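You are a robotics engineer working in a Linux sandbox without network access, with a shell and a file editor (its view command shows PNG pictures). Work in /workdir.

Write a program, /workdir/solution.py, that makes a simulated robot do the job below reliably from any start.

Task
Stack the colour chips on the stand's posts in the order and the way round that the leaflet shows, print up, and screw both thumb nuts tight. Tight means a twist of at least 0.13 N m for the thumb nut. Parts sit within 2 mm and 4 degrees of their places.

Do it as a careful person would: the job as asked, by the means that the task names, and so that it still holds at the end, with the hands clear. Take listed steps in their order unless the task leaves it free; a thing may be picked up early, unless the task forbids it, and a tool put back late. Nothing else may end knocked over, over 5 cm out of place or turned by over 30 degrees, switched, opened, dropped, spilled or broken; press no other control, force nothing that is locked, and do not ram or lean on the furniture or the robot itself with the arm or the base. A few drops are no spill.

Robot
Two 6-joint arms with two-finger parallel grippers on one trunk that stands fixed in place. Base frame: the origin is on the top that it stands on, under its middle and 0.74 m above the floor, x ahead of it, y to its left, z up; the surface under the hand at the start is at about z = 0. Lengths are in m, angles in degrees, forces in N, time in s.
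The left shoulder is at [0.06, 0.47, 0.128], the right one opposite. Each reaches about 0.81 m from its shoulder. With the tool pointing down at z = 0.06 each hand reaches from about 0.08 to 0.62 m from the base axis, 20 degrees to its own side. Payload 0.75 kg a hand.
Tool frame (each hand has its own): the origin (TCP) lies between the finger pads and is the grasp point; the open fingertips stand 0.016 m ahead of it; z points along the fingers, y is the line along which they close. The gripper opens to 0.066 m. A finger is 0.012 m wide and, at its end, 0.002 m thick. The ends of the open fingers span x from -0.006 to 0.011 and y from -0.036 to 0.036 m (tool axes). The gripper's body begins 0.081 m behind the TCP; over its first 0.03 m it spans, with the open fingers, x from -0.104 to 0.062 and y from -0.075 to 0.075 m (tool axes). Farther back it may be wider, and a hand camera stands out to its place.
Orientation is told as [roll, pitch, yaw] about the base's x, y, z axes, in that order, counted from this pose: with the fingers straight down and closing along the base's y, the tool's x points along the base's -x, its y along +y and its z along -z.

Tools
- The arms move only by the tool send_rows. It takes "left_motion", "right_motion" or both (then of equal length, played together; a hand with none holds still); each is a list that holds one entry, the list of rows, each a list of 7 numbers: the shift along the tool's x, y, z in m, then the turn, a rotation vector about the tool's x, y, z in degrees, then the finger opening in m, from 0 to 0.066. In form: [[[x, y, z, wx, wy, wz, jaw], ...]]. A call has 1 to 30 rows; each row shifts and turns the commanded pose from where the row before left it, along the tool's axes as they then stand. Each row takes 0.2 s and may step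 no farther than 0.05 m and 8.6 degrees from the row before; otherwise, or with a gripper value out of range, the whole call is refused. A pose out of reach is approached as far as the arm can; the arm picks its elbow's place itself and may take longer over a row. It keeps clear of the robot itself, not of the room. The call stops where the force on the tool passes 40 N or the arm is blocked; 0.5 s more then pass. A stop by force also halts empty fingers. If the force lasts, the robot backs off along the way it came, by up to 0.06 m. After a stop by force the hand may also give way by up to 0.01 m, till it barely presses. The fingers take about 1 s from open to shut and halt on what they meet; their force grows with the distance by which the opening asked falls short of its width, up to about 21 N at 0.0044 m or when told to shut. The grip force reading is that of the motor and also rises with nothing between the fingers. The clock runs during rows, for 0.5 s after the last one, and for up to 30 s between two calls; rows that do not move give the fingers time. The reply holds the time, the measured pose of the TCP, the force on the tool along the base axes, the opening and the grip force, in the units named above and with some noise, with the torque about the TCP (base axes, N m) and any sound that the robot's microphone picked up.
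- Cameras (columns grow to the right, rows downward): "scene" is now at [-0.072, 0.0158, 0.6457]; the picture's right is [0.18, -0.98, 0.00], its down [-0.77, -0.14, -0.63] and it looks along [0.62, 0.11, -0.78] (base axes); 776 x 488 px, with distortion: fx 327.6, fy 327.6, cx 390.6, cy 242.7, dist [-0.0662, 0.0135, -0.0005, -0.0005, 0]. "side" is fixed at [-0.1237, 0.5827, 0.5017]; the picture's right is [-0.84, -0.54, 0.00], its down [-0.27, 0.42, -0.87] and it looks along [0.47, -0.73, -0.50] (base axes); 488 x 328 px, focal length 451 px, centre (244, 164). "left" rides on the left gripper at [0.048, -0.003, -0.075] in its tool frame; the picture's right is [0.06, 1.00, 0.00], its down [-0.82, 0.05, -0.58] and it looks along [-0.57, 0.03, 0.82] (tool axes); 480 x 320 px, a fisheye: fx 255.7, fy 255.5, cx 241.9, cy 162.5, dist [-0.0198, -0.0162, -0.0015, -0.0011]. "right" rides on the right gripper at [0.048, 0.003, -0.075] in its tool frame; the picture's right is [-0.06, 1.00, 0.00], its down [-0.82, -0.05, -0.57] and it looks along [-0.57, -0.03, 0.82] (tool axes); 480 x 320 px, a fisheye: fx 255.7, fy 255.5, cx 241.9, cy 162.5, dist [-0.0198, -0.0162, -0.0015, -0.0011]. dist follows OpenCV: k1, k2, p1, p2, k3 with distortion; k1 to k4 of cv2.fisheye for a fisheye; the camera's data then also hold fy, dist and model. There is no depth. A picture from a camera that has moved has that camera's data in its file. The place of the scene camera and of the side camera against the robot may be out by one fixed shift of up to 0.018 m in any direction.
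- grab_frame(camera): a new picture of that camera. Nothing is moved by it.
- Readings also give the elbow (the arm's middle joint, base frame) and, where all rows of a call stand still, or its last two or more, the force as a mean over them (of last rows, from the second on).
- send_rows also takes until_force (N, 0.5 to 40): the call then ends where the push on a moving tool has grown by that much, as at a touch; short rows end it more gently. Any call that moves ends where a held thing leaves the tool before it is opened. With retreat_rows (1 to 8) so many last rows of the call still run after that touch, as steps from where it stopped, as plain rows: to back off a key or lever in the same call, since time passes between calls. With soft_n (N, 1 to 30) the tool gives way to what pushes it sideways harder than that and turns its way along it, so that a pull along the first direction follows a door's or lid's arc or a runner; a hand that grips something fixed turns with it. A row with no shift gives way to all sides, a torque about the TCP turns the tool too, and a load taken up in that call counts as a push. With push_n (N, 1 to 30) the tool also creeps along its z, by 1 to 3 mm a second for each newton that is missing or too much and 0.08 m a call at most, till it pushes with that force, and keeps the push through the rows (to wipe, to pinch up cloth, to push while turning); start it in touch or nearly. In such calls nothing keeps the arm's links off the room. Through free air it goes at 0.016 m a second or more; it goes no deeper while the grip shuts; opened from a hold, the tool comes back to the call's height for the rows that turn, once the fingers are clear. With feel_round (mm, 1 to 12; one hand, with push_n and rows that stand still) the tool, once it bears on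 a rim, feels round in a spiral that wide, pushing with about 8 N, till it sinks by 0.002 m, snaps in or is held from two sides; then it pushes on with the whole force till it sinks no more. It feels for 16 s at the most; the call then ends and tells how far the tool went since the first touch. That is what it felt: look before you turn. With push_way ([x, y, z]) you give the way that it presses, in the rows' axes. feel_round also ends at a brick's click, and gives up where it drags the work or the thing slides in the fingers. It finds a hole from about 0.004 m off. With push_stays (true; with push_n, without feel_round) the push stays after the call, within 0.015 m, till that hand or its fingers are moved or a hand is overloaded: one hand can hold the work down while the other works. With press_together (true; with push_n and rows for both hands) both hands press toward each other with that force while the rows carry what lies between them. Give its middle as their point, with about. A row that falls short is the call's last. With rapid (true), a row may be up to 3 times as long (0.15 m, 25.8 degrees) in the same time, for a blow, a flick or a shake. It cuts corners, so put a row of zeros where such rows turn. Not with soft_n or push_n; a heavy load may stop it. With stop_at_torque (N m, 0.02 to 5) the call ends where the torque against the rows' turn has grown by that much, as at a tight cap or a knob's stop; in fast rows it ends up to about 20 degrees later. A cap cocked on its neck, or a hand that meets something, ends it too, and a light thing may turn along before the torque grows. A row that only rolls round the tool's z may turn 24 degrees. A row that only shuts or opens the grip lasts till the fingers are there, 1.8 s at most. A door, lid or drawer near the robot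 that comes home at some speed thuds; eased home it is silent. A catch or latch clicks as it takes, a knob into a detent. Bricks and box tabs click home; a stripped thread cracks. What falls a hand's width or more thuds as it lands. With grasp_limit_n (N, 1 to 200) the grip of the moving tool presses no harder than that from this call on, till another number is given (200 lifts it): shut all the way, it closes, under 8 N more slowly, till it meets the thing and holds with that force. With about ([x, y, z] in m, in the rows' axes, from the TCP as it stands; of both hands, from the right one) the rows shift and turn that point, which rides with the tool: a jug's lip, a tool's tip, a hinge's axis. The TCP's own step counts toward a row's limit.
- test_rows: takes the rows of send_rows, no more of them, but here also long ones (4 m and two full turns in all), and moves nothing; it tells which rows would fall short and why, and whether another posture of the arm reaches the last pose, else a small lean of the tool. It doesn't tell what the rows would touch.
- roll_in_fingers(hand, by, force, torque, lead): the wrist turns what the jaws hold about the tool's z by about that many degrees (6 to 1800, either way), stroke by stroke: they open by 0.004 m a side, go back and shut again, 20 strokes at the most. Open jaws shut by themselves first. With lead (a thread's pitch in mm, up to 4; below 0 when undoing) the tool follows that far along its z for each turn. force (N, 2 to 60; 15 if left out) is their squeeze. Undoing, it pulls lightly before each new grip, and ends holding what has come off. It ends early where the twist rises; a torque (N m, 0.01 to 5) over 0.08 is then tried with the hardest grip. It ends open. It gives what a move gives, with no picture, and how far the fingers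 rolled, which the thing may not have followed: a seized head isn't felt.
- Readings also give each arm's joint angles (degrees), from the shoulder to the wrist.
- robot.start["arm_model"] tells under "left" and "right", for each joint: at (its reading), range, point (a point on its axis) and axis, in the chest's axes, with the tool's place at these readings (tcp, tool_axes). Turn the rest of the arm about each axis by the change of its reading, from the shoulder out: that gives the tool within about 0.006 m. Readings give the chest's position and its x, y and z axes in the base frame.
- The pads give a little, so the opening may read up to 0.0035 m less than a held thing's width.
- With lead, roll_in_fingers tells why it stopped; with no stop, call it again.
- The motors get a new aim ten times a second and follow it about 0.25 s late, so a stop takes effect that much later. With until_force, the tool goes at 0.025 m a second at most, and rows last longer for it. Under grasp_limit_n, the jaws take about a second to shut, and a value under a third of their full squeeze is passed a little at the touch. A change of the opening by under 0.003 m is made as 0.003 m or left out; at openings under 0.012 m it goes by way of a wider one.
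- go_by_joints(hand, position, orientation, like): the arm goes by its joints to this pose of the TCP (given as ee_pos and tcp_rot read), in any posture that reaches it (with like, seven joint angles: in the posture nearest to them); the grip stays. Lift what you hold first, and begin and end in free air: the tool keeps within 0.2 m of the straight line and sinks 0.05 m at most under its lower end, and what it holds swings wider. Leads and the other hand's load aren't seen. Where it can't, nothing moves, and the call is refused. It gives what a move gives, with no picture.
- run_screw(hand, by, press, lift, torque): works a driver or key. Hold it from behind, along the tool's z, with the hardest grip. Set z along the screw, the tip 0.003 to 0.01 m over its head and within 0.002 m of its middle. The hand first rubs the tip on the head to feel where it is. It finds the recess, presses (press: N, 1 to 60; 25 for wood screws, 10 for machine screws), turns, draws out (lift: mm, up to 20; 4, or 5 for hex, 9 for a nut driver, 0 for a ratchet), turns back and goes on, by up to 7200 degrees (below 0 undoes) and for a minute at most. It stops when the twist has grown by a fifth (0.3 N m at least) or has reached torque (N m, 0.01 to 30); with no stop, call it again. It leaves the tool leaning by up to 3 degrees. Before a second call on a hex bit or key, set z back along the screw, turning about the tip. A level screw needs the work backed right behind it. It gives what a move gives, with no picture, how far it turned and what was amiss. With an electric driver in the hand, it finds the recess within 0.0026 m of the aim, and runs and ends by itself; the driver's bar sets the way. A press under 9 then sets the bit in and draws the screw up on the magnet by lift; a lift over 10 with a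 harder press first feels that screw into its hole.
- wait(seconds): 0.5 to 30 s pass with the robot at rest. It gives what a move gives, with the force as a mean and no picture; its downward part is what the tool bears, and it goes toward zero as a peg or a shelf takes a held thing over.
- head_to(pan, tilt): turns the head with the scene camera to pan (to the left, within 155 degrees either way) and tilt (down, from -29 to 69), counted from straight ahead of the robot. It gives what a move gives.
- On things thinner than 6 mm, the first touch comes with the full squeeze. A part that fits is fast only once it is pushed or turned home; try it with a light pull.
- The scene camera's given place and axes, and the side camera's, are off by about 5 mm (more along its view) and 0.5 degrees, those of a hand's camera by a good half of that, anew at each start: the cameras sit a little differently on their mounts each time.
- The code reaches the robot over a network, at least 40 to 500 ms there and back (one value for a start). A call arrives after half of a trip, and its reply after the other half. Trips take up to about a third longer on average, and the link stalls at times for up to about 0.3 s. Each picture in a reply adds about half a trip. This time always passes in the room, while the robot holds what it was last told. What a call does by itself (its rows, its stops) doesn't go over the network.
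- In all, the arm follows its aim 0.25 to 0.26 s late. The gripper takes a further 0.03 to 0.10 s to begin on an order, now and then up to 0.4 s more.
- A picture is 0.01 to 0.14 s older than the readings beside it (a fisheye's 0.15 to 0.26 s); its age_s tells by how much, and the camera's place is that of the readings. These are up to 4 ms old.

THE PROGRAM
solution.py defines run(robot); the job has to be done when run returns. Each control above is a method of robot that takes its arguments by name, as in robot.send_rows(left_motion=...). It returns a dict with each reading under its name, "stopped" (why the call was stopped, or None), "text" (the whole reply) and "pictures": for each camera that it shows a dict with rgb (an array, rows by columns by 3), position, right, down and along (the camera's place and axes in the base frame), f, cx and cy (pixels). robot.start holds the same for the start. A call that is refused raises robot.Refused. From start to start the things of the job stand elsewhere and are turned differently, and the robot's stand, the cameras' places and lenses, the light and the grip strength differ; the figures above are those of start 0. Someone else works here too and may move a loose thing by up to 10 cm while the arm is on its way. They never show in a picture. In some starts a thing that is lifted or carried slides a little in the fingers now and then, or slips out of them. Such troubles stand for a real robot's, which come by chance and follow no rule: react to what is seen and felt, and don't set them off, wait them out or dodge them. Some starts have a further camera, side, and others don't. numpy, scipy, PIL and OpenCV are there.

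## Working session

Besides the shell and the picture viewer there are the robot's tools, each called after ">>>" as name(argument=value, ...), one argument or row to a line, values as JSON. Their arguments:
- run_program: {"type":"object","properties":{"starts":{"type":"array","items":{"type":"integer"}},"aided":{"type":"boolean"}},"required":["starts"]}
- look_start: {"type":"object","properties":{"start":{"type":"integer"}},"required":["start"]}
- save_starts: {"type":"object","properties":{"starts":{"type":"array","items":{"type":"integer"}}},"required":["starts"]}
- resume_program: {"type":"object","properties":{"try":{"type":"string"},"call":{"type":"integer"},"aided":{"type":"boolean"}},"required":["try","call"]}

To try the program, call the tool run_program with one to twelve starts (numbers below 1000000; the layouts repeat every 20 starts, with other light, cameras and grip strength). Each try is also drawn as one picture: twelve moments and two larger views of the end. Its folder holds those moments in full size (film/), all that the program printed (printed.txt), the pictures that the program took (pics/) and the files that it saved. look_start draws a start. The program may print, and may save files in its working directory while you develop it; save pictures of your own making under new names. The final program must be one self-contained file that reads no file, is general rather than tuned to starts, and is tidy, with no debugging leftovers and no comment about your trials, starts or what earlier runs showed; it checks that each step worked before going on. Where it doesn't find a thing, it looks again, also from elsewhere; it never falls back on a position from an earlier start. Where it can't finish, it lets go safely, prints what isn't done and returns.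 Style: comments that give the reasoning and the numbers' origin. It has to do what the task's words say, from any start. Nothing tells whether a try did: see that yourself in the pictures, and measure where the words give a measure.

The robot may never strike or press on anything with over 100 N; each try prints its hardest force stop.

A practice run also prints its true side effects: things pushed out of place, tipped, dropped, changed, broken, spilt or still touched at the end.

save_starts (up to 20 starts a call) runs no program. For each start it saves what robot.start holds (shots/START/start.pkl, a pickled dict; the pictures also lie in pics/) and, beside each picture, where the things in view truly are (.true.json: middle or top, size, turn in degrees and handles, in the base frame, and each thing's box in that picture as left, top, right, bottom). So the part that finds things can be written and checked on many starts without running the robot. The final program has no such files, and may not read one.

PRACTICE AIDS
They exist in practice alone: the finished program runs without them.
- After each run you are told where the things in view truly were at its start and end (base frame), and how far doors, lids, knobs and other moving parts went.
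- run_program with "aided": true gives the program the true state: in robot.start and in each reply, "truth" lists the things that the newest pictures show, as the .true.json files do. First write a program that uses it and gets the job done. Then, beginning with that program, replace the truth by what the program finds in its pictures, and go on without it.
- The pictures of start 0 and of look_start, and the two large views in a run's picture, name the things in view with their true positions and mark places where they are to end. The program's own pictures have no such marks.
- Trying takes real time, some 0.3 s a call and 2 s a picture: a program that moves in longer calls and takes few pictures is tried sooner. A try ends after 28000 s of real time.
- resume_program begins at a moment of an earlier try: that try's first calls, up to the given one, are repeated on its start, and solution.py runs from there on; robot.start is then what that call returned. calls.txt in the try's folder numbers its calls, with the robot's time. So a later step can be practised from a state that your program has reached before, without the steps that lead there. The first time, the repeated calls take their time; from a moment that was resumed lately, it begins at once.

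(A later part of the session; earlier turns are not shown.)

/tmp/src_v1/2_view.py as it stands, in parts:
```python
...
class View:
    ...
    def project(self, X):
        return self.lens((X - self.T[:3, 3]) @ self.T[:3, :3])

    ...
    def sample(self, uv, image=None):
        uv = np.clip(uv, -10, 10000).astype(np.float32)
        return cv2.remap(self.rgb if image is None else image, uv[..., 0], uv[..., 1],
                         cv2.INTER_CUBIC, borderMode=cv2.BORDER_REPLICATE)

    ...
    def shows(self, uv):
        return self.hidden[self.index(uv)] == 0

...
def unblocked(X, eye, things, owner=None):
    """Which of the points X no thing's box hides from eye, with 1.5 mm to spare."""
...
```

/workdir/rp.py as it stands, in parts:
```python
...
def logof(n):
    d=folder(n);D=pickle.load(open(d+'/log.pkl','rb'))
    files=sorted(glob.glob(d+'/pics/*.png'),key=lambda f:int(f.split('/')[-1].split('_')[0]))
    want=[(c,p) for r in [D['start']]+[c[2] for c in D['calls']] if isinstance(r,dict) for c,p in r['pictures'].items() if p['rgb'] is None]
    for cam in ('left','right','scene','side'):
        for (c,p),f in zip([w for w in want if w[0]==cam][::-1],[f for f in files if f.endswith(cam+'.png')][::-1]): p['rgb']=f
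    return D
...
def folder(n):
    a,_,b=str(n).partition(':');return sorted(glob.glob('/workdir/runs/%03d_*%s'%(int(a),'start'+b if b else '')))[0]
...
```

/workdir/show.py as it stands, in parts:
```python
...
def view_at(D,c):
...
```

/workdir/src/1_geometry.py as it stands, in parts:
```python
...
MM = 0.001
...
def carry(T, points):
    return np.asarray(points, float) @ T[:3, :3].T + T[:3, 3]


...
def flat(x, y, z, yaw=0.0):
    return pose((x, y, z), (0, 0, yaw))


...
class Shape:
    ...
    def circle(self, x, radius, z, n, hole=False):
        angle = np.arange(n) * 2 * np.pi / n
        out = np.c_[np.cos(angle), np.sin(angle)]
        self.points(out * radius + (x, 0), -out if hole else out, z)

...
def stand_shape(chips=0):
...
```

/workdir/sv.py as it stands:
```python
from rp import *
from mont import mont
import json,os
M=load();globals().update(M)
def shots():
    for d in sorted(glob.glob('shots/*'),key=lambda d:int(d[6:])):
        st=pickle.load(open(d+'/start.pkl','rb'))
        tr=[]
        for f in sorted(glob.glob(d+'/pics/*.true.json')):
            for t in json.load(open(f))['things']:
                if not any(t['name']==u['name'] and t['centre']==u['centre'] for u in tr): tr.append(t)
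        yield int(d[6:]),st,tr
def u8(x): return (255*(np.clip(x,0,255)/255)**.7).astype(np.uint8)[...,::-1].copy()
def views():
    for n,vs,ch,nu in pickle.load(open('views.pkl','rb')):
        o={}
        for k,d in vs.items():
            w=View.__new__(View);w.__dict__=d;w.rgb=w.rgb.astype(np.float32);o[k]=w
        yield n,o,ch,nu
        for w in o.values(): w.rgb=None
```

```bash
cd /workdir && sed -n 1,300p src/5_job.py
```

```text
# ---------------------------------------------------------------- grips

CHIP_JAW, NUT_JAW = 0.058, 0.040          # 7 to 8 mm of room a side
# Sections through a finger (z, x from, x to, thickness), and boxes round the camera, the
# gripper's body and the wrist (z, x from, x to, half width), in tool axes and mm.
FINGER_SECTIONS = [(16, -1, 7, 3), (8, -4, 10, 5), (-5, -8, 12, 9), (-25, -15, 16, 16), (-45, -21, 26, 32)]
BODY_SECTIONS = [(-62, 30, 70, 20), (-81, -104, 62, 75), (-140, -60, 60, 75), (-230, -40, 40, 40)]


def lift_needed(tool, width, jaw, things):
    """How much higher than tool the hand must stay to shut from jaw to width clear of the things."""
    points = [(x, side * y, z) for z, x0, x1, thick in FINGER_SECTIONS for x in np.linspace(x0, x1, 3)
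              for y in np.arange(width / 2 / MM + 2, jaw / 2 / MM + thick + 1, 3) for side in (1, -1)]
    points += [(x, y, z) for z, x0, x1, half in BODY_SECTIONS for x in np.linspace(x0, x1, 9)
               for y in np.linspace(-half, half, 9)]
    X = carry(tool, np.array(points) * MM)
    need = -X[:, 2].min()
    for thing in things:
        local = carry(inv(thing.T), X)
        for low, high in thing.shape.boxes:
            over = np.all((local > low - 2 * MM)[:, :2] & (local < high + 2 * MM)[:, :2], axis=1)
            need = np.max(high[2] - local[over, 2], initial=need)
    return need


def chip_grips(T, things):
    """Tool poses, in the chip's axes, that take it by its long edges, the best first. The tips go
    4 mm under it, which puts it in the middle of the 10 mm pads, or as deep as there is room."""
    for x in (0, -15 * MM, 12 * MM, -30 * MM):
        for yaw in (0, np.pi):
            for lean in (0, 12 * DEG, 20 * DEG):            # a lean brings the wrist nearer
                grip = (pose((x, 0, -7 * MM), (0, -lean, 0)) @ flat(0, 0, 0, yaw)
                        @ FINGERS_DOWN @ pose((-PAD_X, 0, -TIP_Z)))
                lift = lift_needed(T @ grip, CHIP_WIDTH, CHIP_JAW, things)
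                if lift < 5 * MM:
                    yield raised(grip, max(lift, 0))


def nut_grip(lean=0.0, x=PAD_X):
    """The tool's pose in the nut's axes, with the tips just past the head and the head's middle
    x from the wrist's axis. Over 3 mm off the pads' middle, the round head is squeezed out."""
    return pose((0, 0, 2 * MM), (0, -lean, 0)) @ FINGERS_DOWN @ pose((-x, 0, 6.5 * MM - TIP_Z))


# ---------------------------------------------------------------- the job

HEAD_POSES = [(-10, 54), (-30, 62), (15, 60), (-10, 40), (-10, 69)]       # pan, tilt
PARKED = {"left": flat(0.25, 0.38, 0.25) @ FINGERS_DOWN, "right": flat(0.25, -0.42, 0.25) @ FINGERS_DOWN}


class Job:
    """All poses are in the board's frame: its middle, at the table's height."""

    def __init__(self, robot):
        self.robot = robot
        self.arms = [Arm(robot, "right"), Arm(robot, "left")]
        self.board = Thing("board", BOARD, np.eye(4))
        self.stand = Thing("stand", stand_shape(), None)
        self.pole = Thing("head's pole", POLE, None)
        self.chips = {name: Thing(name, CHIP, None) for name in CHIP_COLOURS}     # T is None while lost
        self.order = None
        self.stacked = []
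        self.nuts = []                 # those that lie about
        self.seated = {}               # post's number: the nut on it
        self.turned = {}               # post's number: how far its nut has been turned
        self.tight = set()

    def others(self, *but):
        """The things whose places are known and that no hand holds."""
        things = [self.board, self.stand, self.pole, *self.chips.values(), *self.nuts, *self.seated.values()]
        but = [*but, *self.stacked, *(arm.held for arm in self.arms)]
        return [thing for thing in things if thing.T is not None and thing not in but]

    # -- finding things

    def scene_views(self):
        for pan, tilt in HEAD_POSES:
            for arm in self.arms:
                self.park(arm)
            self.robot.head_to(pan=pan, tilt=tilt)
            view = View(self.robot.grab_frame(camera="scene")["pictures"]["scene"])
            board = find_board(view)
            if board is not None:
                if self.pole.T is None:
                    self.pole.T = self.arms[0].base = self.arms[1].base = inv(board)
                yield view

    def survey(self):
        """Find whatever is missing with the scene camera, turning the head until all is found."""
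        def missing():
            lost = [thing.name for thing in (self.stand, *self.chips.values()) if thing.T is None]
            return lost + ["leaflet"] * (self.order is None)

        for view in self.scene_views() if missing() else ():
            self.order = self.order or read_leaflet(view)
            for thing in (self.stand, *self.chips.values()):
                if thing.T is None:
                    found = (find_stand(view, thing.shape) if thing is self.stand else
                             find_chip(view, thing.name, (-0.05, 0), (0.25, 0.45), [RAIL_TOP + CHIP_THICK]))
                    if found:
                        thing.T, thing.doubt = found.T, NUDGED
                        if thing.shape is CHIP and all(arm.white is not None for arm in self.arms):
                            self.study_chip(thing)
            if not missing():
                break
        if missing():
            raise Trouble("can't find: " + ", ".join(missing()))

    def calibrate(self, arm):
        """Learn an arm's errors from high over its half of the board, where they do no harm."""
        side = 1 if arm.hand == "left" else -1
        mounted = matched = False
        for x, y, z, yaw in ((-0.07, 0.18, 0.18, 0), (-0.05, 0.22, 0.14, -50), (-0.05, 0.15, 0.14, 40)):
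            self.travel(arm, flat(x, y * side, z, yaw * side * DEG) @ FINGERS_DOWN, WIDE_OPEN)
            mounted = mounted or arm.find_mount()
            view = arm.picture()
            if arm.locate(view, self.others()):
                matched = True
                arm.white = white_of(view) if arm.white is None else arm.white
        if not matched:
            raise Trouble("the %s hand's camera doesn't show the board" % arm.hand)

    def look(self, arm):
        """One picture tells how the held thing sits, where the hand is and where the things are."""
        view = arm.picture()
        if arm.held is not None:
            (fit_held_chip if arm.held.shape is CHIP else follow_nut)(view, arm.held)
        arm.locate(view, self.others())
        return view

    def see(self, arm, thing):
        """Look, and make sure that the thing is still where it was: anyone may have moved it."""
        if thing.shape is CHIP:
            thing.doubt = thing.doubt + NUDGED
        view = self.look(arm)
        if thing.shape is NUT:
            there = follow_nut(view, thing)
        elif thing.shape is CHIP:
            there = is_there(view, thing)
        else:
            there = thing.match > 0.4 or thing.seen < 15        # a held chip can hide the whole stand
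        if not there:
            if thing is not self.board:
                thing.T = None
            raise Trouble("the %s is no longer where it was" % thing.name)

    # -- moving about

    def park(self, arm):
        goal = arm.base @ PARKED[arm.hand]
        if np.linalg.norm(gap(arm.tool, goal)[:3]) > 0.04:
            arm.rise()
            arm.go(goal, step=0.04)

    def travel(self, arm, goal, jaw=None):
        """To the place over goal, with the other arm out of the way."""
        for other in self.arms:
            if other is not arm:
                self.park(other)
        arm.rise()
        arm.go(at_height(goal, max(goal[2, 3], TRAVEL_Z)), jaw=jaw)

    def home_in(self, arm, target, place, height, within):
        """Poise over a place (in the target's axes) for the held thing, or else for the tool, until
        the pictures show that the way down ends near enough. Returns the tool's goal."""
        def goal():
            return target.T @ place @ (np.eye(4) if arm.held is None else inv(arm.held.T))

        for attempt in range(8):
            arm.poise(goal(), height)
            self.see(arm, target)
            held = arm.held
            points = TIPS if held is None else carry(held.T, HOLES if held.shape is CHIP else NUT_FOOT)
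            if arm.miss(goal(), points) < within * (1 + 0.15 * attempt):
                return goal()
        raise Trouble("the %s hand doesn't settle over the %s" % (arm.hand, target.name))

    def take(self, arm, thing, grip):
        chip = thing.shape is CHIP
        self.travel(arm, thing.T @ grip, CHIP_JAW if chip else NUT_JAW)
        self.see(arm, thing)
        within = 2.5 * MM if chip else 1.2 * MM
        for _ in range(3):                       # another joint may slip on the way down
            goal = self.home_in(arm, thing, grip, 0.022, within)
            arm.lower(goal[2, 3])
            if arm.miss(goal, TIPS) < 2 * within:
                break
        arm.grip(0)
        # The pads give, so the opening reads up to 3.5 mm less than the width.
        if not -4.5 * MM < arm.opening - (CHIP_WIDTH if chip else NUT_WIDTH) < 1.5 * MM:
            arm.grip(CHIP_JAW if chip else NUT_JAW)
            raise Trouble("the fingers missed the %s" % thing.name)
        # The fingers centre and square what they shut on.
        thing.T = nudged(inv(grip), gap(inv(grip), inv(arm.tool) @ thing.T) * (1, 0, 1, 0, 1, 0))
        arm.held = thing
        if not chip:
            self.look(arm)
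        arm.rise()

    def let_go(self, arm):
        thing, arm.held = arm.held, None
        thing.T = arm.tool @ thing.T
        arm.grip(CHIP_JAW if thing.shape is CHIP else NUT_JAW)
        arm.rise()

    def set_down(self, arm, place):
        thing = arm.held
        self.travel(arm, place @ inv(thing.T))
        self.look(arm)
        goal = self.home_in(arm, self.board, place, 0.015, 3 * MM)
        arm.lower(goal[2, 3])
        self.let_go(arm)
        thing.T = flat(*thing.T[:2, 3], place[2, 3], yaw_of(thing.T))
        thing.doubt = spread(2, 2, 0, 0, 0, 2) if thing.shape is CHIP else None

    # -- chips

    def plan_carry(self, chip, start, goal, *ignored):
        """An arm and a grip that take the chip from start to goal, or None."""
        for grip in chip_grips(start, self.others(chip, *ignored)):
            for arm in self.arms:
                if arm.reaches(goal @ grip) and arm.reaches(start @ grip):
                    return arm, grip
        return None

    def look_over(self, T):
        """Bring the camera of whichever arm gets there over a place. Returns that arm."""
        for back, lean in ((0, 0), (0.03, 20 * DEG), (0.08, 30 * DEG)):
            tool = pose((T[0, 3] - back, T[1, 3], TRAVEL_Z), (0, -lean, 0)) @ FINGERS_DOWN
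            for arm in self.arms:
                if self.has_room(arm, tool):
                    self.travel(arm, tool, WIDE_OPEN)
                    return arm
        raise Trouble("no hand gets near enough to look")

    def study_chip(self, chip):
        """A close look, which tells the height and tilt of a chip that is off its rails."""
        T = chip.T
        if np.linalg.norm(gap(T, self.stand.T)[:2]) < 0.06 and self.is_stacked(self.look_over(self.stand.T), chip):
            return
        chip.T = None
        view = self.look(self.look_over(T))
        found = find_chip(view, chip.name, T[:2, 3], (0.14, 0.14), (0.005, 0.02, 0.035, 0.055, 0.075))
        if found and is_there(view, found):
            chip.T, chip.doubt = found.T, spread(1, 1, 1, 1, 1, 1)

    def is_stacked(self, arm, chip):
        """Look whether the chip lies on top of the stack, and if so count it in."""
        seat = flat(SEAT_X, 0, PEDESTAL_TOP + (len(self.stacked) + 1) * CHIP_THICK)
        chip.T, chip.doubt, self.stand.doubt = self.stand.T @ seat, spread(2, 2, 1, 1, 1, 2), NUDGED
        view = self.look(arm)
        # A hole that had missed its post would be a post's width off, or as high as its tip.
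        off = np.abs(carry(chip.T, HOLES) - carry(self.stand.T @ seat, HOLES))
        fits = is_there(view, chip) and np.all(off < (3.5 * MM, 3.5 * MM, 5 * MM))
        chip.T, chip.doubt = self.stand.T @ seat, NUDGED
        # The black chip has no edges against the stand's foot, but it hides the light pedestal.
        if fits or (chip.name == "black" and colour_share(view, chip) > 0.5):
            self.stand.shape = stand_shape(len(self.stacked) + 1)
            self.stacked.append(chip)
        else:
            chip.T = None
        return chip in self.stacked

    def fetch_chip(self, chip, goal):
        """Get the chip into a hand that can take it to goal. Returns that arm."""
        if not self.plan_carry(chip, chip.T, goal):
            self.pass_on(chip, goal)
        plan = self.plan_carry(chip, chip.T, goal)
        if not plan:
            raise Trouble("no hand can take the %s chip" % chip.name)
        arm, grip = plan
        self.take(arm, chip, grip)
        return arm

    def lying_at(self, place, *but):
        near = [thing for thing in self.others(*but) if thing.shape in (CHIP, NUT)]
        return [thing for thing in near if np.all(np.abs(gap(place, thing.T)[:2]) < (0.105, 0.06))]

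    def pass_on(self, chip, goal):
        """Lay the chip on the rails where the other arm reaches it, making room there if need be."""
        def stops(thing):
            places = [place for place in RACK_PLACES if np.linalg.norm(gap(place, thing.T)[:2]) > 0.02
                      and self.plan_carry(thing, thing.T, place)
                      and self.plan_carry(thing, place, goal, *self.lying_at(place))]
            return sorted(places, key=lambda place: (len(self.lying_at(place, thing)), abs(place[1, 3])))

        for place in stops(chip)[:1]:
            for other in self.lying_at(place, chip):
                free = [spare for spare in stops(other) if not self.lying_at(spare)] if other.shape is CHIP else []
                if not free:
                    raise Trouble("no room to pass the %s chip on" % chip.name)
                self.set_down(self.fetch_chip(other, free[0]), free[0])
            self.set_down(self.fetch_chip(chip, place), place)

    def stack(self, chip):
        if chip in self.stacked:
            return
        entry = flat(SEAT_X, 0, POST_TOP + CHIP_THICK)
```

```bash
cd /workdir && sed -n 301,600p src/5_job.py; cat build.sh ed.py; ls dev; cat dev/log.py
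```

```text
        arm = next((arm for arm in self.arms if arm.held is chip), None)
        arm = arm or self.fetch_chip(chip, self.stand.T @ entry)
        # A stop 7 cm short of the stand, from where the chip doesn't hide it.
        beside = pose((0, np.copysign(0.07, gap(self.stand.T, arm.tool)[1]), 0))
        self.travel(arm, beside @ self.stand.T @ entry @ inv(chip.T))
        self.see(arm, self.stand)
        goal = self.home_in(arm, self.stand, entry, 0.01, 1.0 * MM)
        arm.lower(goal[2, 3] - 5 * MM)
        self.stand.doubt = NUDGED
        self.see(arm, self.stand)
        holes = carry(inv(self.stand.T) @ arm.tool @ chip.T, HOLES - (0, 0, CHIP_THICK)) - POSTS
        if holes[:, 2].max() > -2 * MM or np.abs(holes[:, :2]).max() > 2 * MM:
            raise Trouble("the %s chip didn't go over the posts" % chip.name)
        # Down the posts, till the fingertips are 3 mm over the stack.
        top = PEDESTAL_TOP + len(self.stacked) * CHIP_THICK
        way = carry(arm.tool, TIPS)[0, 2] - top - 3 * MM
        if way > 3 * MM:
            arm.go(raised(arm.tool, -way), step=4 * MM)
        self.let_go(arm)
        if not self.is_stacked(arm, chip):
            raise Trouble("the %s chip doesn't lie on the stack" % chip.name)

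    # -- nuts

    def has_room(self, arm, tool, nut=None):
        return lift_needed(tool, NUT_WIDTH, NUT_JAW, self.others(nut)) < 0 and arm.reaches(tool)

    def ground_at(self, T):
        """The height of whatever lies under a place."""
        tops = [high[2] for thing in (self.board, self.stand) for low, high in thing.shape.boxes
                if np.all(np.abs(carry(inv(thing.T), T[:3, 3]) - (low + high) / 2)[:2] < (high - low)[:2] / 2)]
        return max(tops, default=0)

    def find_nut(self, arm):
        """A loose nut: a brass patch in the scene camera that a close look bears out."""
        for view in self.scene_views():
            for nut in self.seated.values():
                view.hide(carry(nut.T, NUT_HULL[::4]), 6)
            self.nuts = [Thing("nut", NUT, T) for T in find_nuts(view, (-0.05, 0), (0.3, 0.45))
                         if view.shows(view.project(T[:3, 3]))]
            # The stack's yellow and orange edges can pass for brass, so the stand comes last.
            for nut in sorted(self.nuts, key=lambda nut: -np.linalg.norm(gap(self.stand.T, nut.T)[:2])):
                if self.study_nut(arm, nut):
                    return nut
                nut.T = None
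        raise Trouble("can't find a thumb nut")

    def study_nut(self, arm, nut):
        """The nut's pose, from its silhouettes as seen from three sides. Tells whether they fit a nut."""
        x, y = nut.T[:2, 3]
        silhouettes = []
        for yaw, aside in ((50, -0.11), (-50, 0.11), (0, 0), (100, -0.11), (-100, 0.11), (0, -0.11), (0, 0.11)):
            tool = flat(x, y, TRAVEL_Z, yaw * DEG) @ flat(-0.005, aside, 0) @ FINGERS_DOWN
            if len(silhouettes) < 3 and self.has_room(arm, tool, nut):
                self.travel(arm, tool, WIDE_OPEN)
                silhouette = nut_silhouette(self.look(arm), flat(*nut.T[:3, 3]))
                silhouettes += [silhouette] if silhouette else []
        if len(silhouettes) < 2:
            return False
        misfit, nut.T = nut_pose(silhouettes, self.ground_at)
        return misfit < 6

    def fetch_nut(self, arm):
        nut = self.find_nut(arm)
        for _ in range(3):                       # one that is upside down goes by way of its side
            if tilt_of(nut.T) > 0.1:
                self.stand_up(arm, nut)
                if not self.study_nut(arm, nut):
                    raise Trouble("the nut has rolled away")
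        for yaw in sorted(range(-150, 181, 30), key=abs) if tilt_of(nut.T) < 0.1 else ():
            nut.T = flat(*nut.T[:3, 3], yaw * DEG)
            if self.has_room(arm, nut.T @ nut_grip(), nut):
                return self.take(arm, nut, nut_grip())
        raise Trouble("can't get the fingers round the nut")

    def spare_place(self, arm, nut, grip, tilt=0.0):
        """A pose between the emptied rails where the nut can be set down with that grip, or None."""
        for y in (-0.15, -0.22, 0.15):
            for yaw in sorted(range(-135, 181, 45), key=abs):
                place = resting(flat(-0.072, y, 0, yaw * DEG) @ pose(turn=(0, -tilt, 0)), BOARD_TOP + MM)
                if self.has_room(arm, place @ grip, nut) and not self.lying_at(place, nut):
                    return place
        return None

    def stand_up(self, arm, nut):
        """Take a tipped nut with the hand leaning its way, and set it down leaning the other. The
        gripper's body clears the table up to 40 degrees either way."""
        tilt, axis = tilt_of(nut.T), nut.T[:3, 2]
        turn = min(tilt, 80 * DEG)
        yaws = np.arange(8) * TURN / 8 if tilt > 170 * DEG else [np.arctan2(-axis[1], -axis[0])]
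        for yaw in yaws:
            for sign in (1, -1):
                T = flat(*nut.T[:3, 3], yaw + np.pi * (sign < 0)) @ pose(turn=(0, -sign * tilt, 0))
                grip = nut_grip(sign * (turn / 2 - tilt))
                if self.has_room(arm, T @ grip, nut):
                    place = self.spare_place(arm, nut, grip, sign * (tilt - turn))
                    if place is not None:
                        nut.T = T
                        self.take(arm, nut, grip)
                        return self.set_down(arm, place)
        raise Trouble("can't get the fingers round the tipped nut")

    def seat_nut(self, arm, number):
        """Set the held nut on a post. Its bore lets it sink 3 mm before the thread begins."""
        nut, gripped = arm.held, arm.held.T
        entry = flat(*POSTS[number]) @ pose(-NUT_FOOT[0])
        self.travel(arm, self.stand.T @ entry @ inv(nut.T))
        self.see(arm, self.stand)
        goal = self.home_in(arm, self.stand, entry, 0.012, 0.8 * MM)
        # One camera can't tell a slide down the pads from a slide across them.
        if np.linalg.norm(gap(gripped, nut.T)[:3]) > 1 * MM:
            raise Trouble("the nut has slid in the fingers")
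        arm.lower(goal[2, 3] - 5 * MM, press=0.45 * DEG)
        self.stand.doubt = NUDGED
        self.see(arm, self.stand)
        if carry(arm.tool @ nut.T, NUT_FOOT[0])[2] > POST_TOP - 1.5 * MM:
            raise Trouble("the nut didn't go over the post")
        self.nuts.remove(nut)
        self.seated[number], self.turned[number] = nut, 0
        nut.T, arm.held = arm.tool @ nut.T, None

    def regrip_nut(self, arm, number, back, x, within):
        """Open, turn the wrist back, and make sure that the post stands x from the wrist's axis."""
        arm.grip(NUT_JAW)
        arm.roll(max(-back, -ROLL_END - arm.q[5]), NUT_JAW)
        self.stand.doubt = NUDGED
        self.see(arm, self.stand)
        yaw = yaw_of(inv(self.stand.T) @ arm.tool @ FINGERS_DOWN)
        grip = flat(*POSTS[number, :2], 0.075, yaw) @ nut_grip(0, x)       # halfway down the thread
        off = gap(arm.tool, self.stand.T @ grip)
        if np.linalg.norm(off[:2]) > within or not -6 * MM < off[2] < 3 * MM:
            self.home_in(arm, self.stand, grip, 0.012, 1.0 * MM)
        arm.lower(grip[2, 3], within=2 * MM)

    def turn_nut(self, arm, number, angle, **options):
        """One turn of the wrist with the nut in the fingers. Returns the wrist's torque."""
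        start = arm.q[5]
        try:
            torque = arm.roll(angle, 0, **options)
        finally:
            self.turned[number] += arm.q[5] - start
        if arm.opening < 0.018:
            raise Trouble("the fingers have lost the nut")
        return torque

    def run_down(self, arm, number):
        """Spin the nut down its free thread in quick strokes. Longer ones than 270 degrees
        drag the loose stand about."""
        while True:
            angle = min(FREE_THREAD - self.turned[number], ROLL_END - arm.q[5])
            self.turn_nut(arm, number, angle, stop_at_torque=0.12)
            if self.turned[number] > FREE_THREAD - 30 * DEG:
                return
            self.regrip_nut(arm, number, 270 * DEG, 0, 2.5 * MM)

    def tighten(self, arm, number, angle):
        """Turn on by up to angle in small steps, with the nut in the pads' middle. Tells whether it is tight.

        The wrist's own friction takes 0.06 N m. Over the nut's last 25 degrees the torque climbs to
        0.2 N m, in jerks of 0.04, and on the seat it shoots up. So 0.29 N m is only met on the seat, and
        leaves the nut well over the 0.13 N m asked for. If the stand or the pads give way before that,
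        the nut has been past those 25 degrees all the same."""
        self.regrip_nut(arm, number, arm.q[5], PAD_X, 1.0 * MM)
        arm.grip(0)
        torque = strained = 0
        while arm.q[5] < angle:
            step = (8 if torque < 0.1 else 3 if torque < 0.16 else 1.5) * DEG
            torque = self.turn_nut(arm, number, step)
            strained += step * (torque > 0.2)
            if torque > 0.29 or strained > 20 * DEG:
                return True
        return False

    def fasten(self, number):
        goal = self.stand.T @ flat(*POSTS[number]) @ nut_grip()
        arm = next((arm for arm in self.arms if arm.reaches(goal)), self.arms[0])
        if number in self.seated:                # after trouble, look whether it is still on the post
            self.travel(arm, goal, NUT_JAW)
            view, top = self.look(arm), self.stand.T @ flat(*POSTS[number, :2], 0.082)
            if brass_mask(view, Plan(view, top, (0.012, 0.012), MM)).mean() < 0.4:
                del self.seated[number]
        if number in self.seated:                # and feel whether it is down already
            tight = self.tighten(arm, number, 70 * DEG)
        else:
            self.put_away(arm)                   # a nut that has failed to go on gets a fresh grip
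            self.fetch_nut(arm)
            self.seat_nut(arm, number)
            tight = False
        if not tight and self.turned[number] < FREE_THREAD:
            self.run_down(arm, number)
        while not tight and self.turned[number] < FREE_THREAD + 3 * TURN:
            tight = self.tighten(arm, number, ROLL_END)
        arm.grip(NUT_JAW)
        arm.rise()
        if not tight or self.turned[number] < FREE_THREAD - TURN:
            raise Trouble("the nut binds before it is down" if tight else "the nut doesn't come tight")
        self.tight.add(number)

    # -- the whole

    def put_away(self, arm):
        """Set down whatever the hand holds, on a free place."""
        thing = arm.held
        if thing is None:
            return
        if thing.shape is NUT:
            place = self.spare_place(arm, thing, inv(thing.T))
        else:
            place = next((place for place in RACK_PLACES
                          if not self.lying_at(place) and arm.reaches(place @ inv(thing.T))), None)
        if place is None:
            raise Trouble("no room to set the %s down" % thing.name)
        self.set_down(arm, place)

    def persist(self, step, *arguments):
        """Try a step till it has worked, looking afresh for whatever got lost on the way."""
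        for tries_left in reversed(range(6)):
            try:
                self.take_stock()
                self.survey()
                return step(*arguments)
            except Trouble as trouble:
                if not tries_left:
                    raise
                print("Trying again:", trouble)

    def take_stock(self):
        """Bring both hands into free air, and find out whether they still hold what they held."""
        for arm in self.arms:
            if arm.jaw == 0:
                arm.grip(0)                      # emptied fingers take a second to shut
                if arm.held is not None and arm.opening < 0.018:
                    arm.held.T, arm.held = None, None
                if arm.held is None:
                    arm.grip(min(max(arm.opening + 0.016, NUT_JAW), WIDE_OPEN))
            arm.rise()
            arm.restart()

    def do(self):
        for arm in self.arms:
            self.persist(self.calibrate, arm)
        for name in self.order:
            self.persist(self.stack, self.chips[name])
        for number in range(len(POSTS)):
            self.persist(self.fasten, number)

    def leave(self):
        """End with empty hands that are clear of the work, as far as each move allows."""
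        for step, *arguments in [(self.take_stock,), *((s, arm) for s in (self.put_away, self.park) for arm in self.arms)]:
            try:
                step(*arguments)
            except Trouble as trouble:
                print("While leaving:", trouble)

    def undone(self):
        chips = ["the %s chip is not stacked" % name for name, chip in self.chips.items() if chip not in self.stacked]
        return chips + ["nut %d is not tight" % (number + 1) for number in range(len(POSTS)) if number not in self.tight]


def run(robot):
    job = Job(robot)
    try:
        job.do()
    except Trouble as trouble:
        print("Giving up:", trouble)
    job.leave()
    print("Not done: " + "; ".join(job.undone()) if job.undone() else "All chips are stacked and both nuts are tight.")
#!/bin/bash
# ./build.sh            final program;  ./build.sh log  final + logging;  ./build.sh exp1 log  experiment
cd /workdir; cat src/[0-9]*.py > solution.py
for d in "$@"; do cat dev/$d.py >> solution.py; done
python3 -m py_compile solution.py
class Src:
    def __init__(s,p): s.p='/workdir/'+p;s.t=open(s.p).read()
    def sub(s,a,b,new):
        assert s.t.count(a)==1,(s.t.count(a),a)
        i=s.t.index(a);j=s.t.index(b,i) if b else len(s.t)
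        s.t=s.t[:i]+new+s.t[j:];s.save()
    def rep(s,a,new):
        assert s.t.count(a)==1,(s.t.count(a),a)
        s.t=s.t.replace(a,new);s.save()
    def save(s): open(s.p,'w').write(s.t)
G,V,F,A,J,L=[Src(p) for p in 'src/1_geometry.py src/2_view.py src/3_find.py src/4_arm.py src/5_job.py dev/log.py'.split()]
exp1.py
exp2.py
exp3.py
late.py
log.py
nuts.py

import pickle, time, traceback, copy
class Logged:
    def __init__(s, robot):
        s._r = robot; s.start = robot.start; s.Refused = robot.Refused; s.calls = []; s.t = 0
    def __getattr__(s, name):
        def call(**kw):
            try: r = getattr(s._r, name)(**kw)
            except s.Refused as e:
                s.calls.append((name, kw, 'REFUSED ' + str(e))); raise
            s.calls.append((name, kw, r)); s.t = r.get('time_s', s.t)
            for k in r:
                if 'sound' in k or 'heard' in k: _p('SOUND', r[k])
            return r
        return call
    def save(s, extra=None):
        def slim(r):
            if not isinstance(r, dict): return r
            r = dict(r); r['pictures'] = {c: dict(p, rgb=None, total=int(np.asarray(p['rgb']).sum())) for c, p in r.get('pictures', {}).items()}
            return r
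        pickle.dump(dict(start=slim(s.start), calls=[(n, k, slim(r)) for n, k, r in s.calls], extra=extra), open('log.pkl', 'wb'))
_R = None; _looks = {}
def _p(*a): print('%4d %5.0f' % (len(_R.calls), _R.t), *a)
def _f(T): return None if T is None else np.r_[T[:3,3]/MM, Rotation.from_matrix(T[:3,:3]).as_rotvec(degrees=True)].round(1)
def _wrap(cls, name, after=None, before=None):
    f = getattr(cls, name, None)
    if f is None: return
    def g(*a, **k):
        c = before(*a, **k) if before else None
        r = f(*a, **k)
        if after: after(r, c, *a, **k)
        return r
    setattr(cls, name, g)
def _locate(r, T0, arm, view, things):
    st = [t for t in things if t.name == 'stand']; h = arm.held
    _looks[len(_R.calls)] = dict(T=view.T, mount=arm.mount, white=view.white, opening=arm.opening, things=[(t.name, t.T, t.match) for t in things], held=h and (h.name, h.T))
    _p('    look', arm.hand[0], r, '%.2f' % overall_match(things), 'd', (gap(T0, arm.tool)[:3] / MM).round(1), 'tool', _f(arm.tool @ FINGERS_DOWN),
       *(('stand', _f(st[0].T)[[0, 1, 5]], '%.2f' % st[0].match) if st and st[0].seen else ()),
       *(('held', _f(FINGERS_DOWN @ h.T), '%.2f' % h.match) if h else ()),
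       *((round(h.seen_at[0], 1), _f(FINGERS_DOWN @ h.seen_at[1])[:3]) if hasattr(h, 'seen_at') else ()))
_wrap(Arm, 'locate', _locate, lambda arm, *a: arm.tool)
_wrap(Arm, 'miss', lambda r, c, arm, *a: _p('    miss %.1f' % (r / MM), 'res', (arm.aim - arm.q - arm.sag) / DEG, 'sag', arm.sag / DEG))
_wrap(Arm, 'lower', lambda r, c, arm, z, *a, **k: _p('    lower', r, '%.1f' % ((arm.tool[2, 3] - z) / MM), 'F', arm.reply[arm.hand + '_ft_force']))
_wrap(Arm, 'grip', lambda r, c, arm, j: _p('    grip', j, arm.opening, 'tool', _f(arm.tool @ FINGERS_DOWN)))
_wrap(Arm, 'roll', lambda r, c, arm, a, j, *x, **k: _p('    roll %.0f' % (a / DEG), j, arm.opening, 'T %.3f' % r, 'Mz', arm.reply[arm.hand + '_moment'][2], 'q %.1f' % (arm.q[5] / DEG), _f(arm.tool @ FINGERS_DOWN)[:3]))
_wrap(Job, 'tighten', lambda r, c, job, arm, n, a: _p('  tight', r, 'turned %.0f' % ((job.turned[n] - 6 * TURN) / DEG)))
_wrap(Arm, 'restart', lambda r, c, arm: c and _p('  RESTART', (arm.aim - arm.q) / DEG, arm.reply['text'][-150:]), lambda arm: arm.was_stopped)
_wrap(Arm, 'find_mount', lambda r, c, arm: _p('  mount', r, gap(arm.told_mounts[0], arm.mount)[:3] / MM))
_wrap(Job, 'study_nut', lambda r, c, job, arm, nut: _p('  nut', _f(nut.T), [(round(m, 1), _f(T)[2], round(tilt_of(T) / DEG)) for m, T in sorted(getattr(nut_pose, 'fits', []), key=lambda f: f[0])[:4]]))
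for _n in 'calibrate stack pass_on take set_down let_go fasten find_nut stand_up seat_nut screw tighten put_away study_chip scene_views'.split() + globals().get('_MORE', []):
    _wrap(Job, _n, before=lambda job, *a, _n=_n, **k: _p(_n.upper(), *[getattr(x, 'name', getattr(x, 'hand', None)) or (_f(x) if np.ndim(x) == 2 else x) for x in a]))
_run = run
def run(robot):
    global _R
    np.set_printoptions(precision=2, suppress=True, linewidth=200, legacy='1.25' if np.__version__ >= '2' else False)
    _R = Logged(robot); t = time.process_time()
    try: _run(_R)
    except Exception: traceback.print_exc(file=__import__('sys').stdout)
    if type(robot).__name__ != 'Replay': _R.save(_looks)
    _p('END cpu %.0f' % (time.process_time() - t)); print('\n' * 3000)
```

```bash
cd /workdir && cat nutlog.py lg.sh show.py rp.py t23.py; ls runs/015 runs/015/* | head -40
```

```text
import sys,re,glob
for a in sys.argv[1:]:
    r,s=a.split(':');on=False;print('==',s,end='')
    for l in open('runs/%03d_start%s/printed.txt'%(int(r),s)):
        w=l.replace('[',' ').replace(']',' ').split()
        if 'SEAT_NUT' in l: on=True;print('\nSEAT',w[0],end=' ')
        if 'FASTEN' in l and 'Trying' not in last: on=False
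        last=l
        if not on or len(w)<3: continue
        if w[2]=='look' and 'stand' in w: i=w.index('stand');st='(%s %s %s)'%tuple(w[i+1:i+4]);m=w[i+4]; print(st if st!=globals().get('st0') else '.',end='');st0=st
        elif w[2]=='miss': print('P',end='')
        elif w[2]=='roll' and w[4]=='0': print(' R%s[%s %s]'%(w[3],w[-3],w[-2]) if abs(int(w[3]))>9 else ' %.0f'%(100*float(w[7])),end='')
        elif w[2]=='grip' and w[3]=='0': print(' G[%s %s]'%(w[6],w[7]),end='')
        elif w[2]=='tight': print(' tight',w[3],w[5],end=' ')
        elif w[0]=='Trying': print(' !',end='')
    print()
#!/bin/bash
# lg.sh RUN:START from to [grep]  compact trace between call numbers
d=$(ls -d runs/$(printf %03d ${1%%:*})_start${1##*:})
grep -v '^$' $d/printed.txt | awk -v a=$2 -v b=$3 '{if($1~/^[0-9]+$/)c=$1; if(c>=a&&c<=b)print}' | grep -E "${4:-.}" | sed 's/ res \[.*//; s/  */ /g; s/\[ /[/g; s/ \]/]/g; s/ True//; s/ d \[[^]]*\]//' | cut -c1-170
"""show.py RUN[:START] scale call...  -> v/s.png with overlays (prefix r = raw)"""
from sv import *
def shape_of(n): return {'board':BOARD,'stand':stand_shape(1),'nut':NUT}.get(n,POLE if 'pole' in n else CHIP)
def view_at(D,c):
    n,k,r=D['calls'][c-1];v=View(fat(r)['pictures'][k['camera']]);L=D['extra'].get(c);th=[];held=None
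    if L:
        v.T=L['mount'];v.white=L['white']
        for side in (1,-1): v.hide((FINGER_OUTLINE+(0,L['opening']/2,0))*(1,side,1))
        v.T=L['T'];v.mount=L['mount'];th=[Thing(n,shape_of(n),T) for n,T,m in L['things']]
        for t,(n,T,m) in zip(th,L['things']): t.match=m
        if L['held']: held=Thing(L['held'][0],shape_of(L['held'][0]),v.T@inv(L['mount'])@L['held'][1])
    return v,th,held
if __name__=='__main__':
    D=logof(sys.argv[1]);sc=float(sys.argv[2]);ims=[]
    for c in sys.argv[3:]:
        if ':' in c: D=logof(c);continue
        raw=c[0]=='r';v,th,held=view_at(D,int(c.lstrip('r')))
        im=cv2.resize(u8(v.rgb),None,fx=sc,fy=sc,interpolation=cv2.INTER_CUBIC)
        if th and not raw:
            th+=[held] if held else [];draw(M,im,v,th,(),sc)
            for t in th:
                if t.shape is NUT: cv2.polylines(im,[cv2.convexHull(((v.project(carry(t.T,NUT_HULL))+.5)*sc).astype(np.int32))],True,(255,0,255),1)
        ims.append(im)
    mont(ims,'v/s.png',max(1,min(len(ims),int(1950/ims[0].shape[1]))),1,[c for c in sys.argv[3:] if ':' not in c])
"""Offline replay of a logged try."""
import pickle,cv2,numpy as np,sys,glob
def pix(p):
    if isinstance(p['rgb'],str):
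        a=cv2.imread(p['rgb'])[...,::-1].copy();assert int(a.sum())==p['total'],p['rgb'];return a
    return cv2.imdecode(p['rgb'],1)
def logof(n):
    d=folder(n);D=pickle.load(open(d+'/log.pkl','rb'))
    files=sorted(glob.glob(d+'/pics/*.png'),key=lambda f:int(f.split('/')[-1].split('_')[0]))
    want=[(c,p) for r in [D['start']]+[c[2] for c in D['calls']] if isinstance(r,dict) for c,p in r['pictures'].items() if p['rgb'] is None]
    for cam in ('left','right','scene','side'):
        for (c,p),f in zip([w for w in want if w[0]==cam][::-1],[f for f in files if f.endswith(cam+'.png')][::-1]): p['rgb']=f
    return D
def fat(r):
    if isinstance(r,dict):
        r=dict(r);r['pictures']={c:dict(p,rgb=pix(p)) for c,p in r['pictures'].items()}
    return r
class End(BaseException): pass
def folder(n):
    a,_,b=str(n).partition(':');return sorted(glob.glob('/workdir/runs/%03d_*%s'%(int(a),'start'+b if b else '')))[0]
class Replay:
    class Refused(Exception): pass
    def __init__(s,n,until=None):
        s.D=logof(n);s.start=fat(s.D['start']);s.calls=[];s.until=until or len(s.D['calls'])
    def __getattr__(s,name):
        def call(**kw):
            if len(s.calls)>=s.until: raise End
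            n,k,r=s.D['calls'][len(s.calls)];s.calls.append(0)
            if n!=name: print('DIVERGED at',len(s.calls),n,name);raise End
            if isinstance(r,str): raise s.Refused(r)
            return fat(r)
        return call
def overlay(M,view,things,blockers=(),scale=2):
    im=cv2.resize((255*(view.rgb[...,::-1]/255)**.7).astype(np.uint8),None,fx=scale,fy=scale,interpolation=cv2.INTER_CUBIC)
    draw(M,im,view,things,blockers,scale);return im
def draw(M,im,view,things,blockers=(),scale=2):
    X,uv,n,o=M['visible_rims'](view,things,blockers)
    if not len(X): return
    d,g=view.nearest_edge(uv,n,1.5)
    for u,ok in zip(uv,(abs(d)<.7)&(g>9)): cv2.circle(im,tuple(((u+.5)*scale).astype(int)),1,(0,255,0) if ok else (0,0,255),-1)
def load(n=None):
    src=open(folder(n)+'/solution.py').read() if n else ''.join(open(f).read() for f in sorted(glob.glob('/workdir/src/[0-9]*.py')))
    M={};exec(compile(src,'sol','exec'),M);return M
np.set_printoptions(precision=2,suppress=True,linewidth=200)
from show import *
import matplotlib;matplotlib.use('Agg');import matplotlib.pyplot as plt
edges={'rear':((-65,-38),(-65,38),(-1,0)),'front':((65,-38),(65,38),(1,0)),'left':((-58,45),(58,45),(0,1)),'right':((-58,-45),(58,-45),(0,-1))}
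fig,ax=plt.subplots(4,4,figsize=(19,10))
for row,run in enumerate(('15:174','15:238','15:219','15:65')):
    D=logof(run);P={k:[] for k in edges}
    last=[int(l.split()[0]) for l in open(folder(run)+'/printed.txt') if 'SEAT_NUT right 1' in l][0]+22
    for c,L in D['extra'].items():
        if c>last or np.linalg.norm(L['T'][:2,3]-(-.013,0))>.16: continue
        v,th,held=view_at(D,c);st=[t for t in th if t.name=='stand'][0];st.T=flat(-.013,.0005,0);st.shape=stand_shape(11)
        for k,(a,b,n) in edges.items():
            xy=np.linspace(a,b,40)*MM;top=carry(st.T,np.c_[xy,np.full(40,.01864)]);eye=v.T[:3,3]
            s=np.arange(-8,14,.25)*MM;X=top[:,None]+s[:,None]*np.r_[n,0]
            ok=v.shows(v.project(X)).all(1)&unblocked(X[:,0]+(0,0,.002),eye,[st]+([held] if held else []))&unblocked(X[:,-1]+(0,0,.002),eye,[st]+([held] if held else []))
            if ok.sum()<10: continue
            slope=((eye-top[0])[:2]@n)/(eye[2]-.0186)
            P[k].append((slope,np.median(v.sample(v.project(X[ok])).mean(2),0)))
    for a,k in zip(ax[row],edges):
        if not P[k]: continue
        P[k].sort(key=lambda p:p[0]);keep=[P[k][0]]
        for p in P[k]:
            if p[0]>keep[-1][0]+.09: keep.append(p)
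        for sl,p in keep:
            l,=a.plot(s/MM,p,label='%.2f'%sl)
            if sl>0: a.plot(sl*10,np.interp(sl*10,s/MM,p),'o',c=l.get_color())
        a.legend(fontsize=7);a.set_title(run+k);a.axvline(0,c='k',lw=.5)
plt.tight_layout();plt.savefig('v/s.png',dpi=90)ls: cannot access 'runs/015': No such file or directory
ls: cannot access 'runs/015/*': No such file or directory
```

```bash
cd /workdir && python3 nutlog.py 15:43 15:110 2>&1 | cut -c1-220 | head -90
```

```text
== 43
SEAT 250 (-11.4 -0.1 -0.).P(-11.4 0.2 0.) R101[-40.3 -0.2](-11.4 2.6 -1.)(-13.5 2.7 -1.1)P(-13.8 2.9 -1.3)P R270[-40.5 0.9](-13.8 2.9 -1.7)(-14.2 2.9 -1.7)P(-14.2 3. -1.7)P R270[-40.7 0.9](-14.2 2.7 -1.5) R270[-40.4 1.9]
SEAT 347 (-13.7 2.5 -0.8)(-13.8 2.5 -0.8)P(-13.8 2.6 -0.9) R106[28.3 0.8](-17. 2.5 -0.6)(-16.8 2.6 -0.6)P(-16.7 2.6 -0.6)P(-16.6 2.6 -0.6)P R269[28.4 -4.5](-15.7 -0. -3.3)(-15.5 0.1 -3.3)P ! G[26. -2.5]
== 110
SEAT 329 (-11.5 0.8 0.)(-11.5 0.8 -0.)P.P(-11.4 0.8 -0.)P.P(-11.5 0.8 -0.1)P(-11.4 0.8 -0.1)P(-11.6 0.9 -0.1) R104[-40.3 -1.2](-11.6 1.1 -0.4)(-13.2 1.1 -0.4)P R270[-39.6 1.7](-13.2 1.1 -0.3) R270[-39.4 1.6](-13.2 1. -0.
SEAT 435 (-13.8 1.4 -0.)(-13.9 1.4 0.1)P(-13.9 1.3 0.1)P(-14. 1.2 0.2)P(-14. 0.8 0.2) R110[28. -3.3](-14.8 -1.5 3.4)(-14.8 -2. 3.9)P(-14.7 -2.2 4.)P R271[29.6 -6.8](-14.2 -3.6 0.9)(-14.1 -3.9 1.3)P R270[30.3 -9.1](-13.7 
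```

```bash
cd /workdir && python3 nutlog.py 15:43 15:110 15:174 15:238 2>&1 | sed 's/([^)]*)//g' | cut -c1-420
```

```text
== 43
SEAT 250 .P R101[-40.3 -0.2]PP R270[-40.5 0.9]PP R270[-40.7 0.9] R270[-40.4 1.9] R270[-40.5 1.6] R271[-40.3 1.9] R270[-40.2 2.] R270[-40.2 1.7]. R118[-41.5 0.7].P.P G[-40.1 4.7] -2 5 8 4 9 5 9 14 18 13 19 19 18 21 25 26 22 26 26 36 tight True 28 
SEAT 347 P R106[28.3 0.8]PPP R269[28.4 -4.5]P ! G[26. -2.5]
== 110
SEAT 329 P.PP.PPP R104[-40.3 -1.2]P R270[-39.6 1.7] R270[-39.4 1.6] R270[-39.7 0.7] R270[-39.8 0.4] R270[-40.4 0.2] R270[-40.2 0.6] R270[-40.5 0.6] R115[-40.5 0.1]P.PP G[-39.5 3.5] 5 10 6 10 10 16 20 17 17 18 20 23 23 22 21 24 23 29 tight True 11 
SEAT 435 PPP R110[28. -3.3]PP R271[29.6 -6.8]P R270[30.3 -9.1]PPP R269[31.3 -15.]PP R270[31.8 -19.2]PP R269[32.8 -23.]. !
== 174
SEAT 279 PP R107[-41.2 -2.8]PP R270[-40.3 -0.7] R270[-40.3 -0.6] R271[-40.4 -0.7] R271[-40. -0.] R270[-40.4 -0.5] R270[-40.4 -0.6] R271[-40.5 -0.5] R113[-40.6 0.5].PP G[-39.3 3.3] 4 10 8 6 12 16 12 15 20 14 19 23 23 19 26 25 24 26 29 tight True 5 
SEAT 377 PPPP.P R114[27.3 -3.]PP R270[28.5 -6.8].P R270[28.9 -10.4]P R270[29.4 -13.7]P R270[29.9 -17.4]PP R270[30.3 -19.2]P R270[30.3 -24.]P R270[30.4 -27.7]PP R107[33.7 -23.9]..P G[34.5 -25.] 8 12 12 10 7 9 11 13 18 10 16 21 23 22 24 24 28 31 tight True 6 
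== 238
SEAT 253 PP.P R102[-38.7 -0.2]PP R270[-39.8 -0.7]PP R271[-39.9 -0.2] R270[-39.8 0.3] R270[-40. 0.3] R271[-39.8 -0.3] R270[-40. -0.4] R270[-39.7 0.8] R116[-41.7 0.3]PPPP.P G[-39.5 3.9] 6 4 7 6 5 6 4 9 3 6 8 10 7 5 8 13 6 7 12 11 18 20 18 20 20 22 19 tight False 106 .PP G[-40.2 6.8] 7 18 22 26 26 28 32 tight True 127 
SEAT 424 .PPP R107[27. -0.2]P R270[27.7 -5.1]P R270[28.5 -11.4]PPPP R270[29.6 -14.2]PPP.P R270[30.2 -17.1]P.P R270[30.8 -17.8]P R269[30.8 -20.1].PP.P R269[31.2 -24.]P R115[34.4 -21.4]..P G[33.4 -22.5] 8 6 10 6 8 12 16 18 21 16 21 20 21 19 29 tight True 7 
```

```bash
cd /workdir && ./lg.sh 15:110 435 480 | head -70
```

```text
 435 915 SEAT_NUT right 1
 437 917 look r 0.97 tool [30.4 -0.6 113.5 -0.2 -0.2 0.3] stand [-13.8 1.4 -0.] 0.92 held [-4.1 -0. -10.4 0. 0.7 0.] 0.00
 439 922 look r 0.95 tool [30. 3.2 103.6 1.3 -1.2 0.1] stand [-13.9 1.4 0.1] 0.91 held [-4.1 -0. -10.4 0. 0.7 0.] 0.00
 439 922 miss 2.1
 441 927 look r 0.96 tool [30.5 3.2 100.6 0.9 -1. 0.1] stand [-13.9 1.3 0.1] 0.95 held [-4.1 -0.1 -10.4 0. 0.7 0.] 0.00
 441 927 miss 1.6
 443 932 look r 0.96 tool [31.9 1.4 101.9 1.2 -1.6 0.] stand [-14. 1.2 0.2] 0.92 held [-4. -0.1 -10.4 0. 0.7 0.] 0.00
 443 932 miss 0.7
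 448 939 lower False 2.0 F [-4.8, -5.9, 11.4]
 449 939 look r 0.98 tool [31.3 1.2 88.5 -0.3 -0.2 -0.] stand [-14. 0.8 0.2] 1.00 held [-4.4 -0.1 -10.4 0. 0.7 0.] 0.00
 450 943 roll 110 0 0.0244 T 0.074 Mz 0.07 q 159.3 [28. -3.3 85.7]
 451 944 grip 0.04 0.0403 tool [27.8 -2.5 85.7 -1.9 -0.1 -109.8]
 452 948 roll -270 0.04 0.0403 T -0.010 Mz -0.01 q -110.7 [28.1 -3.4 85.6]
 453 948 look r 0.91 tool [27.5 -4.6 86.1 1.5 1.4 160.3] stand [-14.8 -1.5 3.4] 0.74
 455 953 look r 0.87 tool [25.3 0.8 96.5 -0.6 -1.5 160.4] stand [-14.8 -2. 3.9] 0.67
 455 953 miss 1.5
 457 958 look r 0.84 tool [26.5 2.2 100.6 -1. -2.3 161.] stand [-14.7 -2.2 4.] 0.60
 457 958 miss 0.8
 459 961 lower -2.4 F [-4.6, -5.2, -0.5]
 460 965 roll 271 0 0.0241 T 0.076 Mz 0.02 q 159.5 [29.6 -6.8 83.1]
 461 967 grip 0.04 0.0401 tool [29.7 -6. 82.9 -1.9 -0.5 -109.8]
 462 970 roll -270 0.04 0.0401 T -0.038 Mz -0.01 q -110.3 [30.5 -7.5 83.]
 463 970 look r 0.92 tool [30. -7.4 82.8 0.9 1.6 159.7] stand [-14.2 -3.6 0.9] 0.73
 465 975 look r 0.87 tool [28.5 -2.6 99.8 -1.1 -2. 159.8] stand [-14.1 -3.9 1.3] 0.61
 465 975 miss 1.0
 466 977 lower 0.0 F [-3.3, -4.0, 1.3]
 467 982 roll 270 0 0.0244 T 0.048 Mz 0.07 q 159.8 [30.3 -9.1 85.1]
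 468 984 grip 0.04 0.0403 tool [29.8 -8.4 84.9 -1.5 -0.2 -110.6]
 469 987 roll -270 0.04 0.0403 T -0.055 Mz -0.06 q -109.8 [30.1 -9.8 85.1]
 470 987 look r 0.90 tool [29.9 -9.7 85.3 0.8 1.1 159.] stand [-13.7 -5.7 -0.1] 0.68
 472 992 look r 0.88 tool [27.4 -4.5 100.8 -0.7 -2.1 159.3] stand [-13.5 -5.7 -0.1] 0.64
 472 992 miss 1.1
 474 997 look r 0.89 tool [26.9 -4.9 99.2 -1.1 -2.1 158.9] stand [-13.4 -5.7 -0.1] 0.66
 474 997 miss 1.4
 476 1002 look r 0.89 tool [27.3 -5.8 97. -1. -1.7 159.] stand [-13.3 -5.7 -0.1] 0.68
 476 1002 miss 1.0
 478 1006 lower -1.6 F [-3.8, -3.6, 0.2]
 479 1011 roll 269 0 0.0244 T 0.080 Mz 0.05 q 159.4 [31.3 -15. 84.]
 480 1012 grip 0.04 0.0403 tool [31.8 -14.5 83.9 -1.9 -0.7 -110.6]
```

```bash
cd /workdir && cat > t23.py <<'EOF'
from show import *
edges={'rear':((-65,-38),(-65,38),(-1,0)),'front':((65,-38),(65,38),(1,0)),'left':((-58,45),(58,45),(0,1)),'right':((-58,-45),(58,-45),(0,-1))}
W,H=470,240;out=np.full((4*H,4*W,3),255,np.uint8)
cols=[(255,0,0),(0,160,0),(0,0,255),(200,0,200),(0,150,200),(150,150,0),(0,0,0),(120,120,120),(0,80,160),(160,80,0)]*2
for row,run in enumerate(('15:174','15:238','15:219','15:65')):
    D=logof(run);P={k:[] for k in edges}
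    last=[int(l.split()[0]) for l in open(folder(run)+'/printed.txt') if 'SEAT_NUT right 0' in l][0]+6
    for c,L in D['extra'].items():
        if c>last or np.linalg.norm(L['T'][:2,3]-(-.013,0))>.16: continue
        v,th,held=view_at(D,c);st=[t for t in th if t.name=='stand'][0];st.T=flat(-.013,0,0);st.shape=stand_shape(11)
        for k,(a,b,n) in edges.items():
            xy=np.linspace(a,b,40)*MM;top=carry(st.T,np.c_[xy,np.full(40,.01864)]);eye=v.T[:3,3]
            s=np.arange(-8,14,.25)*MM;X=top[:,None]+s[:,None]*np.r_[n,0]
            ok=v.shows(v.project(X)).all(1)&unblocked(X[:,0]+(0,0,.002),eye,[st]+([held] if held else []))&unblocked(X[:,-1]+(0,0,.002),eye,[st]+([held] if held else []))
            if ok.sum()<10: continue
            slope=((eye-top[0])[:2]@n)/(eye[2]-.0186)
            P[k].append((slope,np.median(v.sample(v.project(X[ok])).mean(2),0)))
    for col,k in enumerate(edges):
        a=out[row*H:(row+1)*H,col*W:(col+1)*W];cv2.putText(a,run+k,(5,14),0,.5,(0,0,0))
        if not P[k]: continue
        P[k].sort(key=lambda p:p[0]);keep=[P[k][0]]
        for p in P[k]:
            if p[0]>keep[-1][0]+.11: keep.append(p)
        px=lambda x,y:np.c_[(np.asarray(x)+8)/22*W,H-(np.asarray(y)-20)/130*H].astype(np.int32)
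        cv2.polylines(a,[px([0,0],[0,255])],0,(0,0,0))
        for i,(sl,p) in enumerate(keep):
            cv2.polylines(a,[px(s/MM,p)],0,cols[i],1,cv2.LINE_AA);cv2.putText(a,'%.2f'%sl,(W-45,14+13*i),0,.4,cols[i])
            if sl>0: cv2.circle(a,tuple(map(int,px([sl*10],[np.interp(sl*10,s/MM,p)])[0])),4,cols[i],-1)
cv2.imwrite('v/s.png',out)
EOF
python3 t23.py && echo ok
```

```text
ok
```

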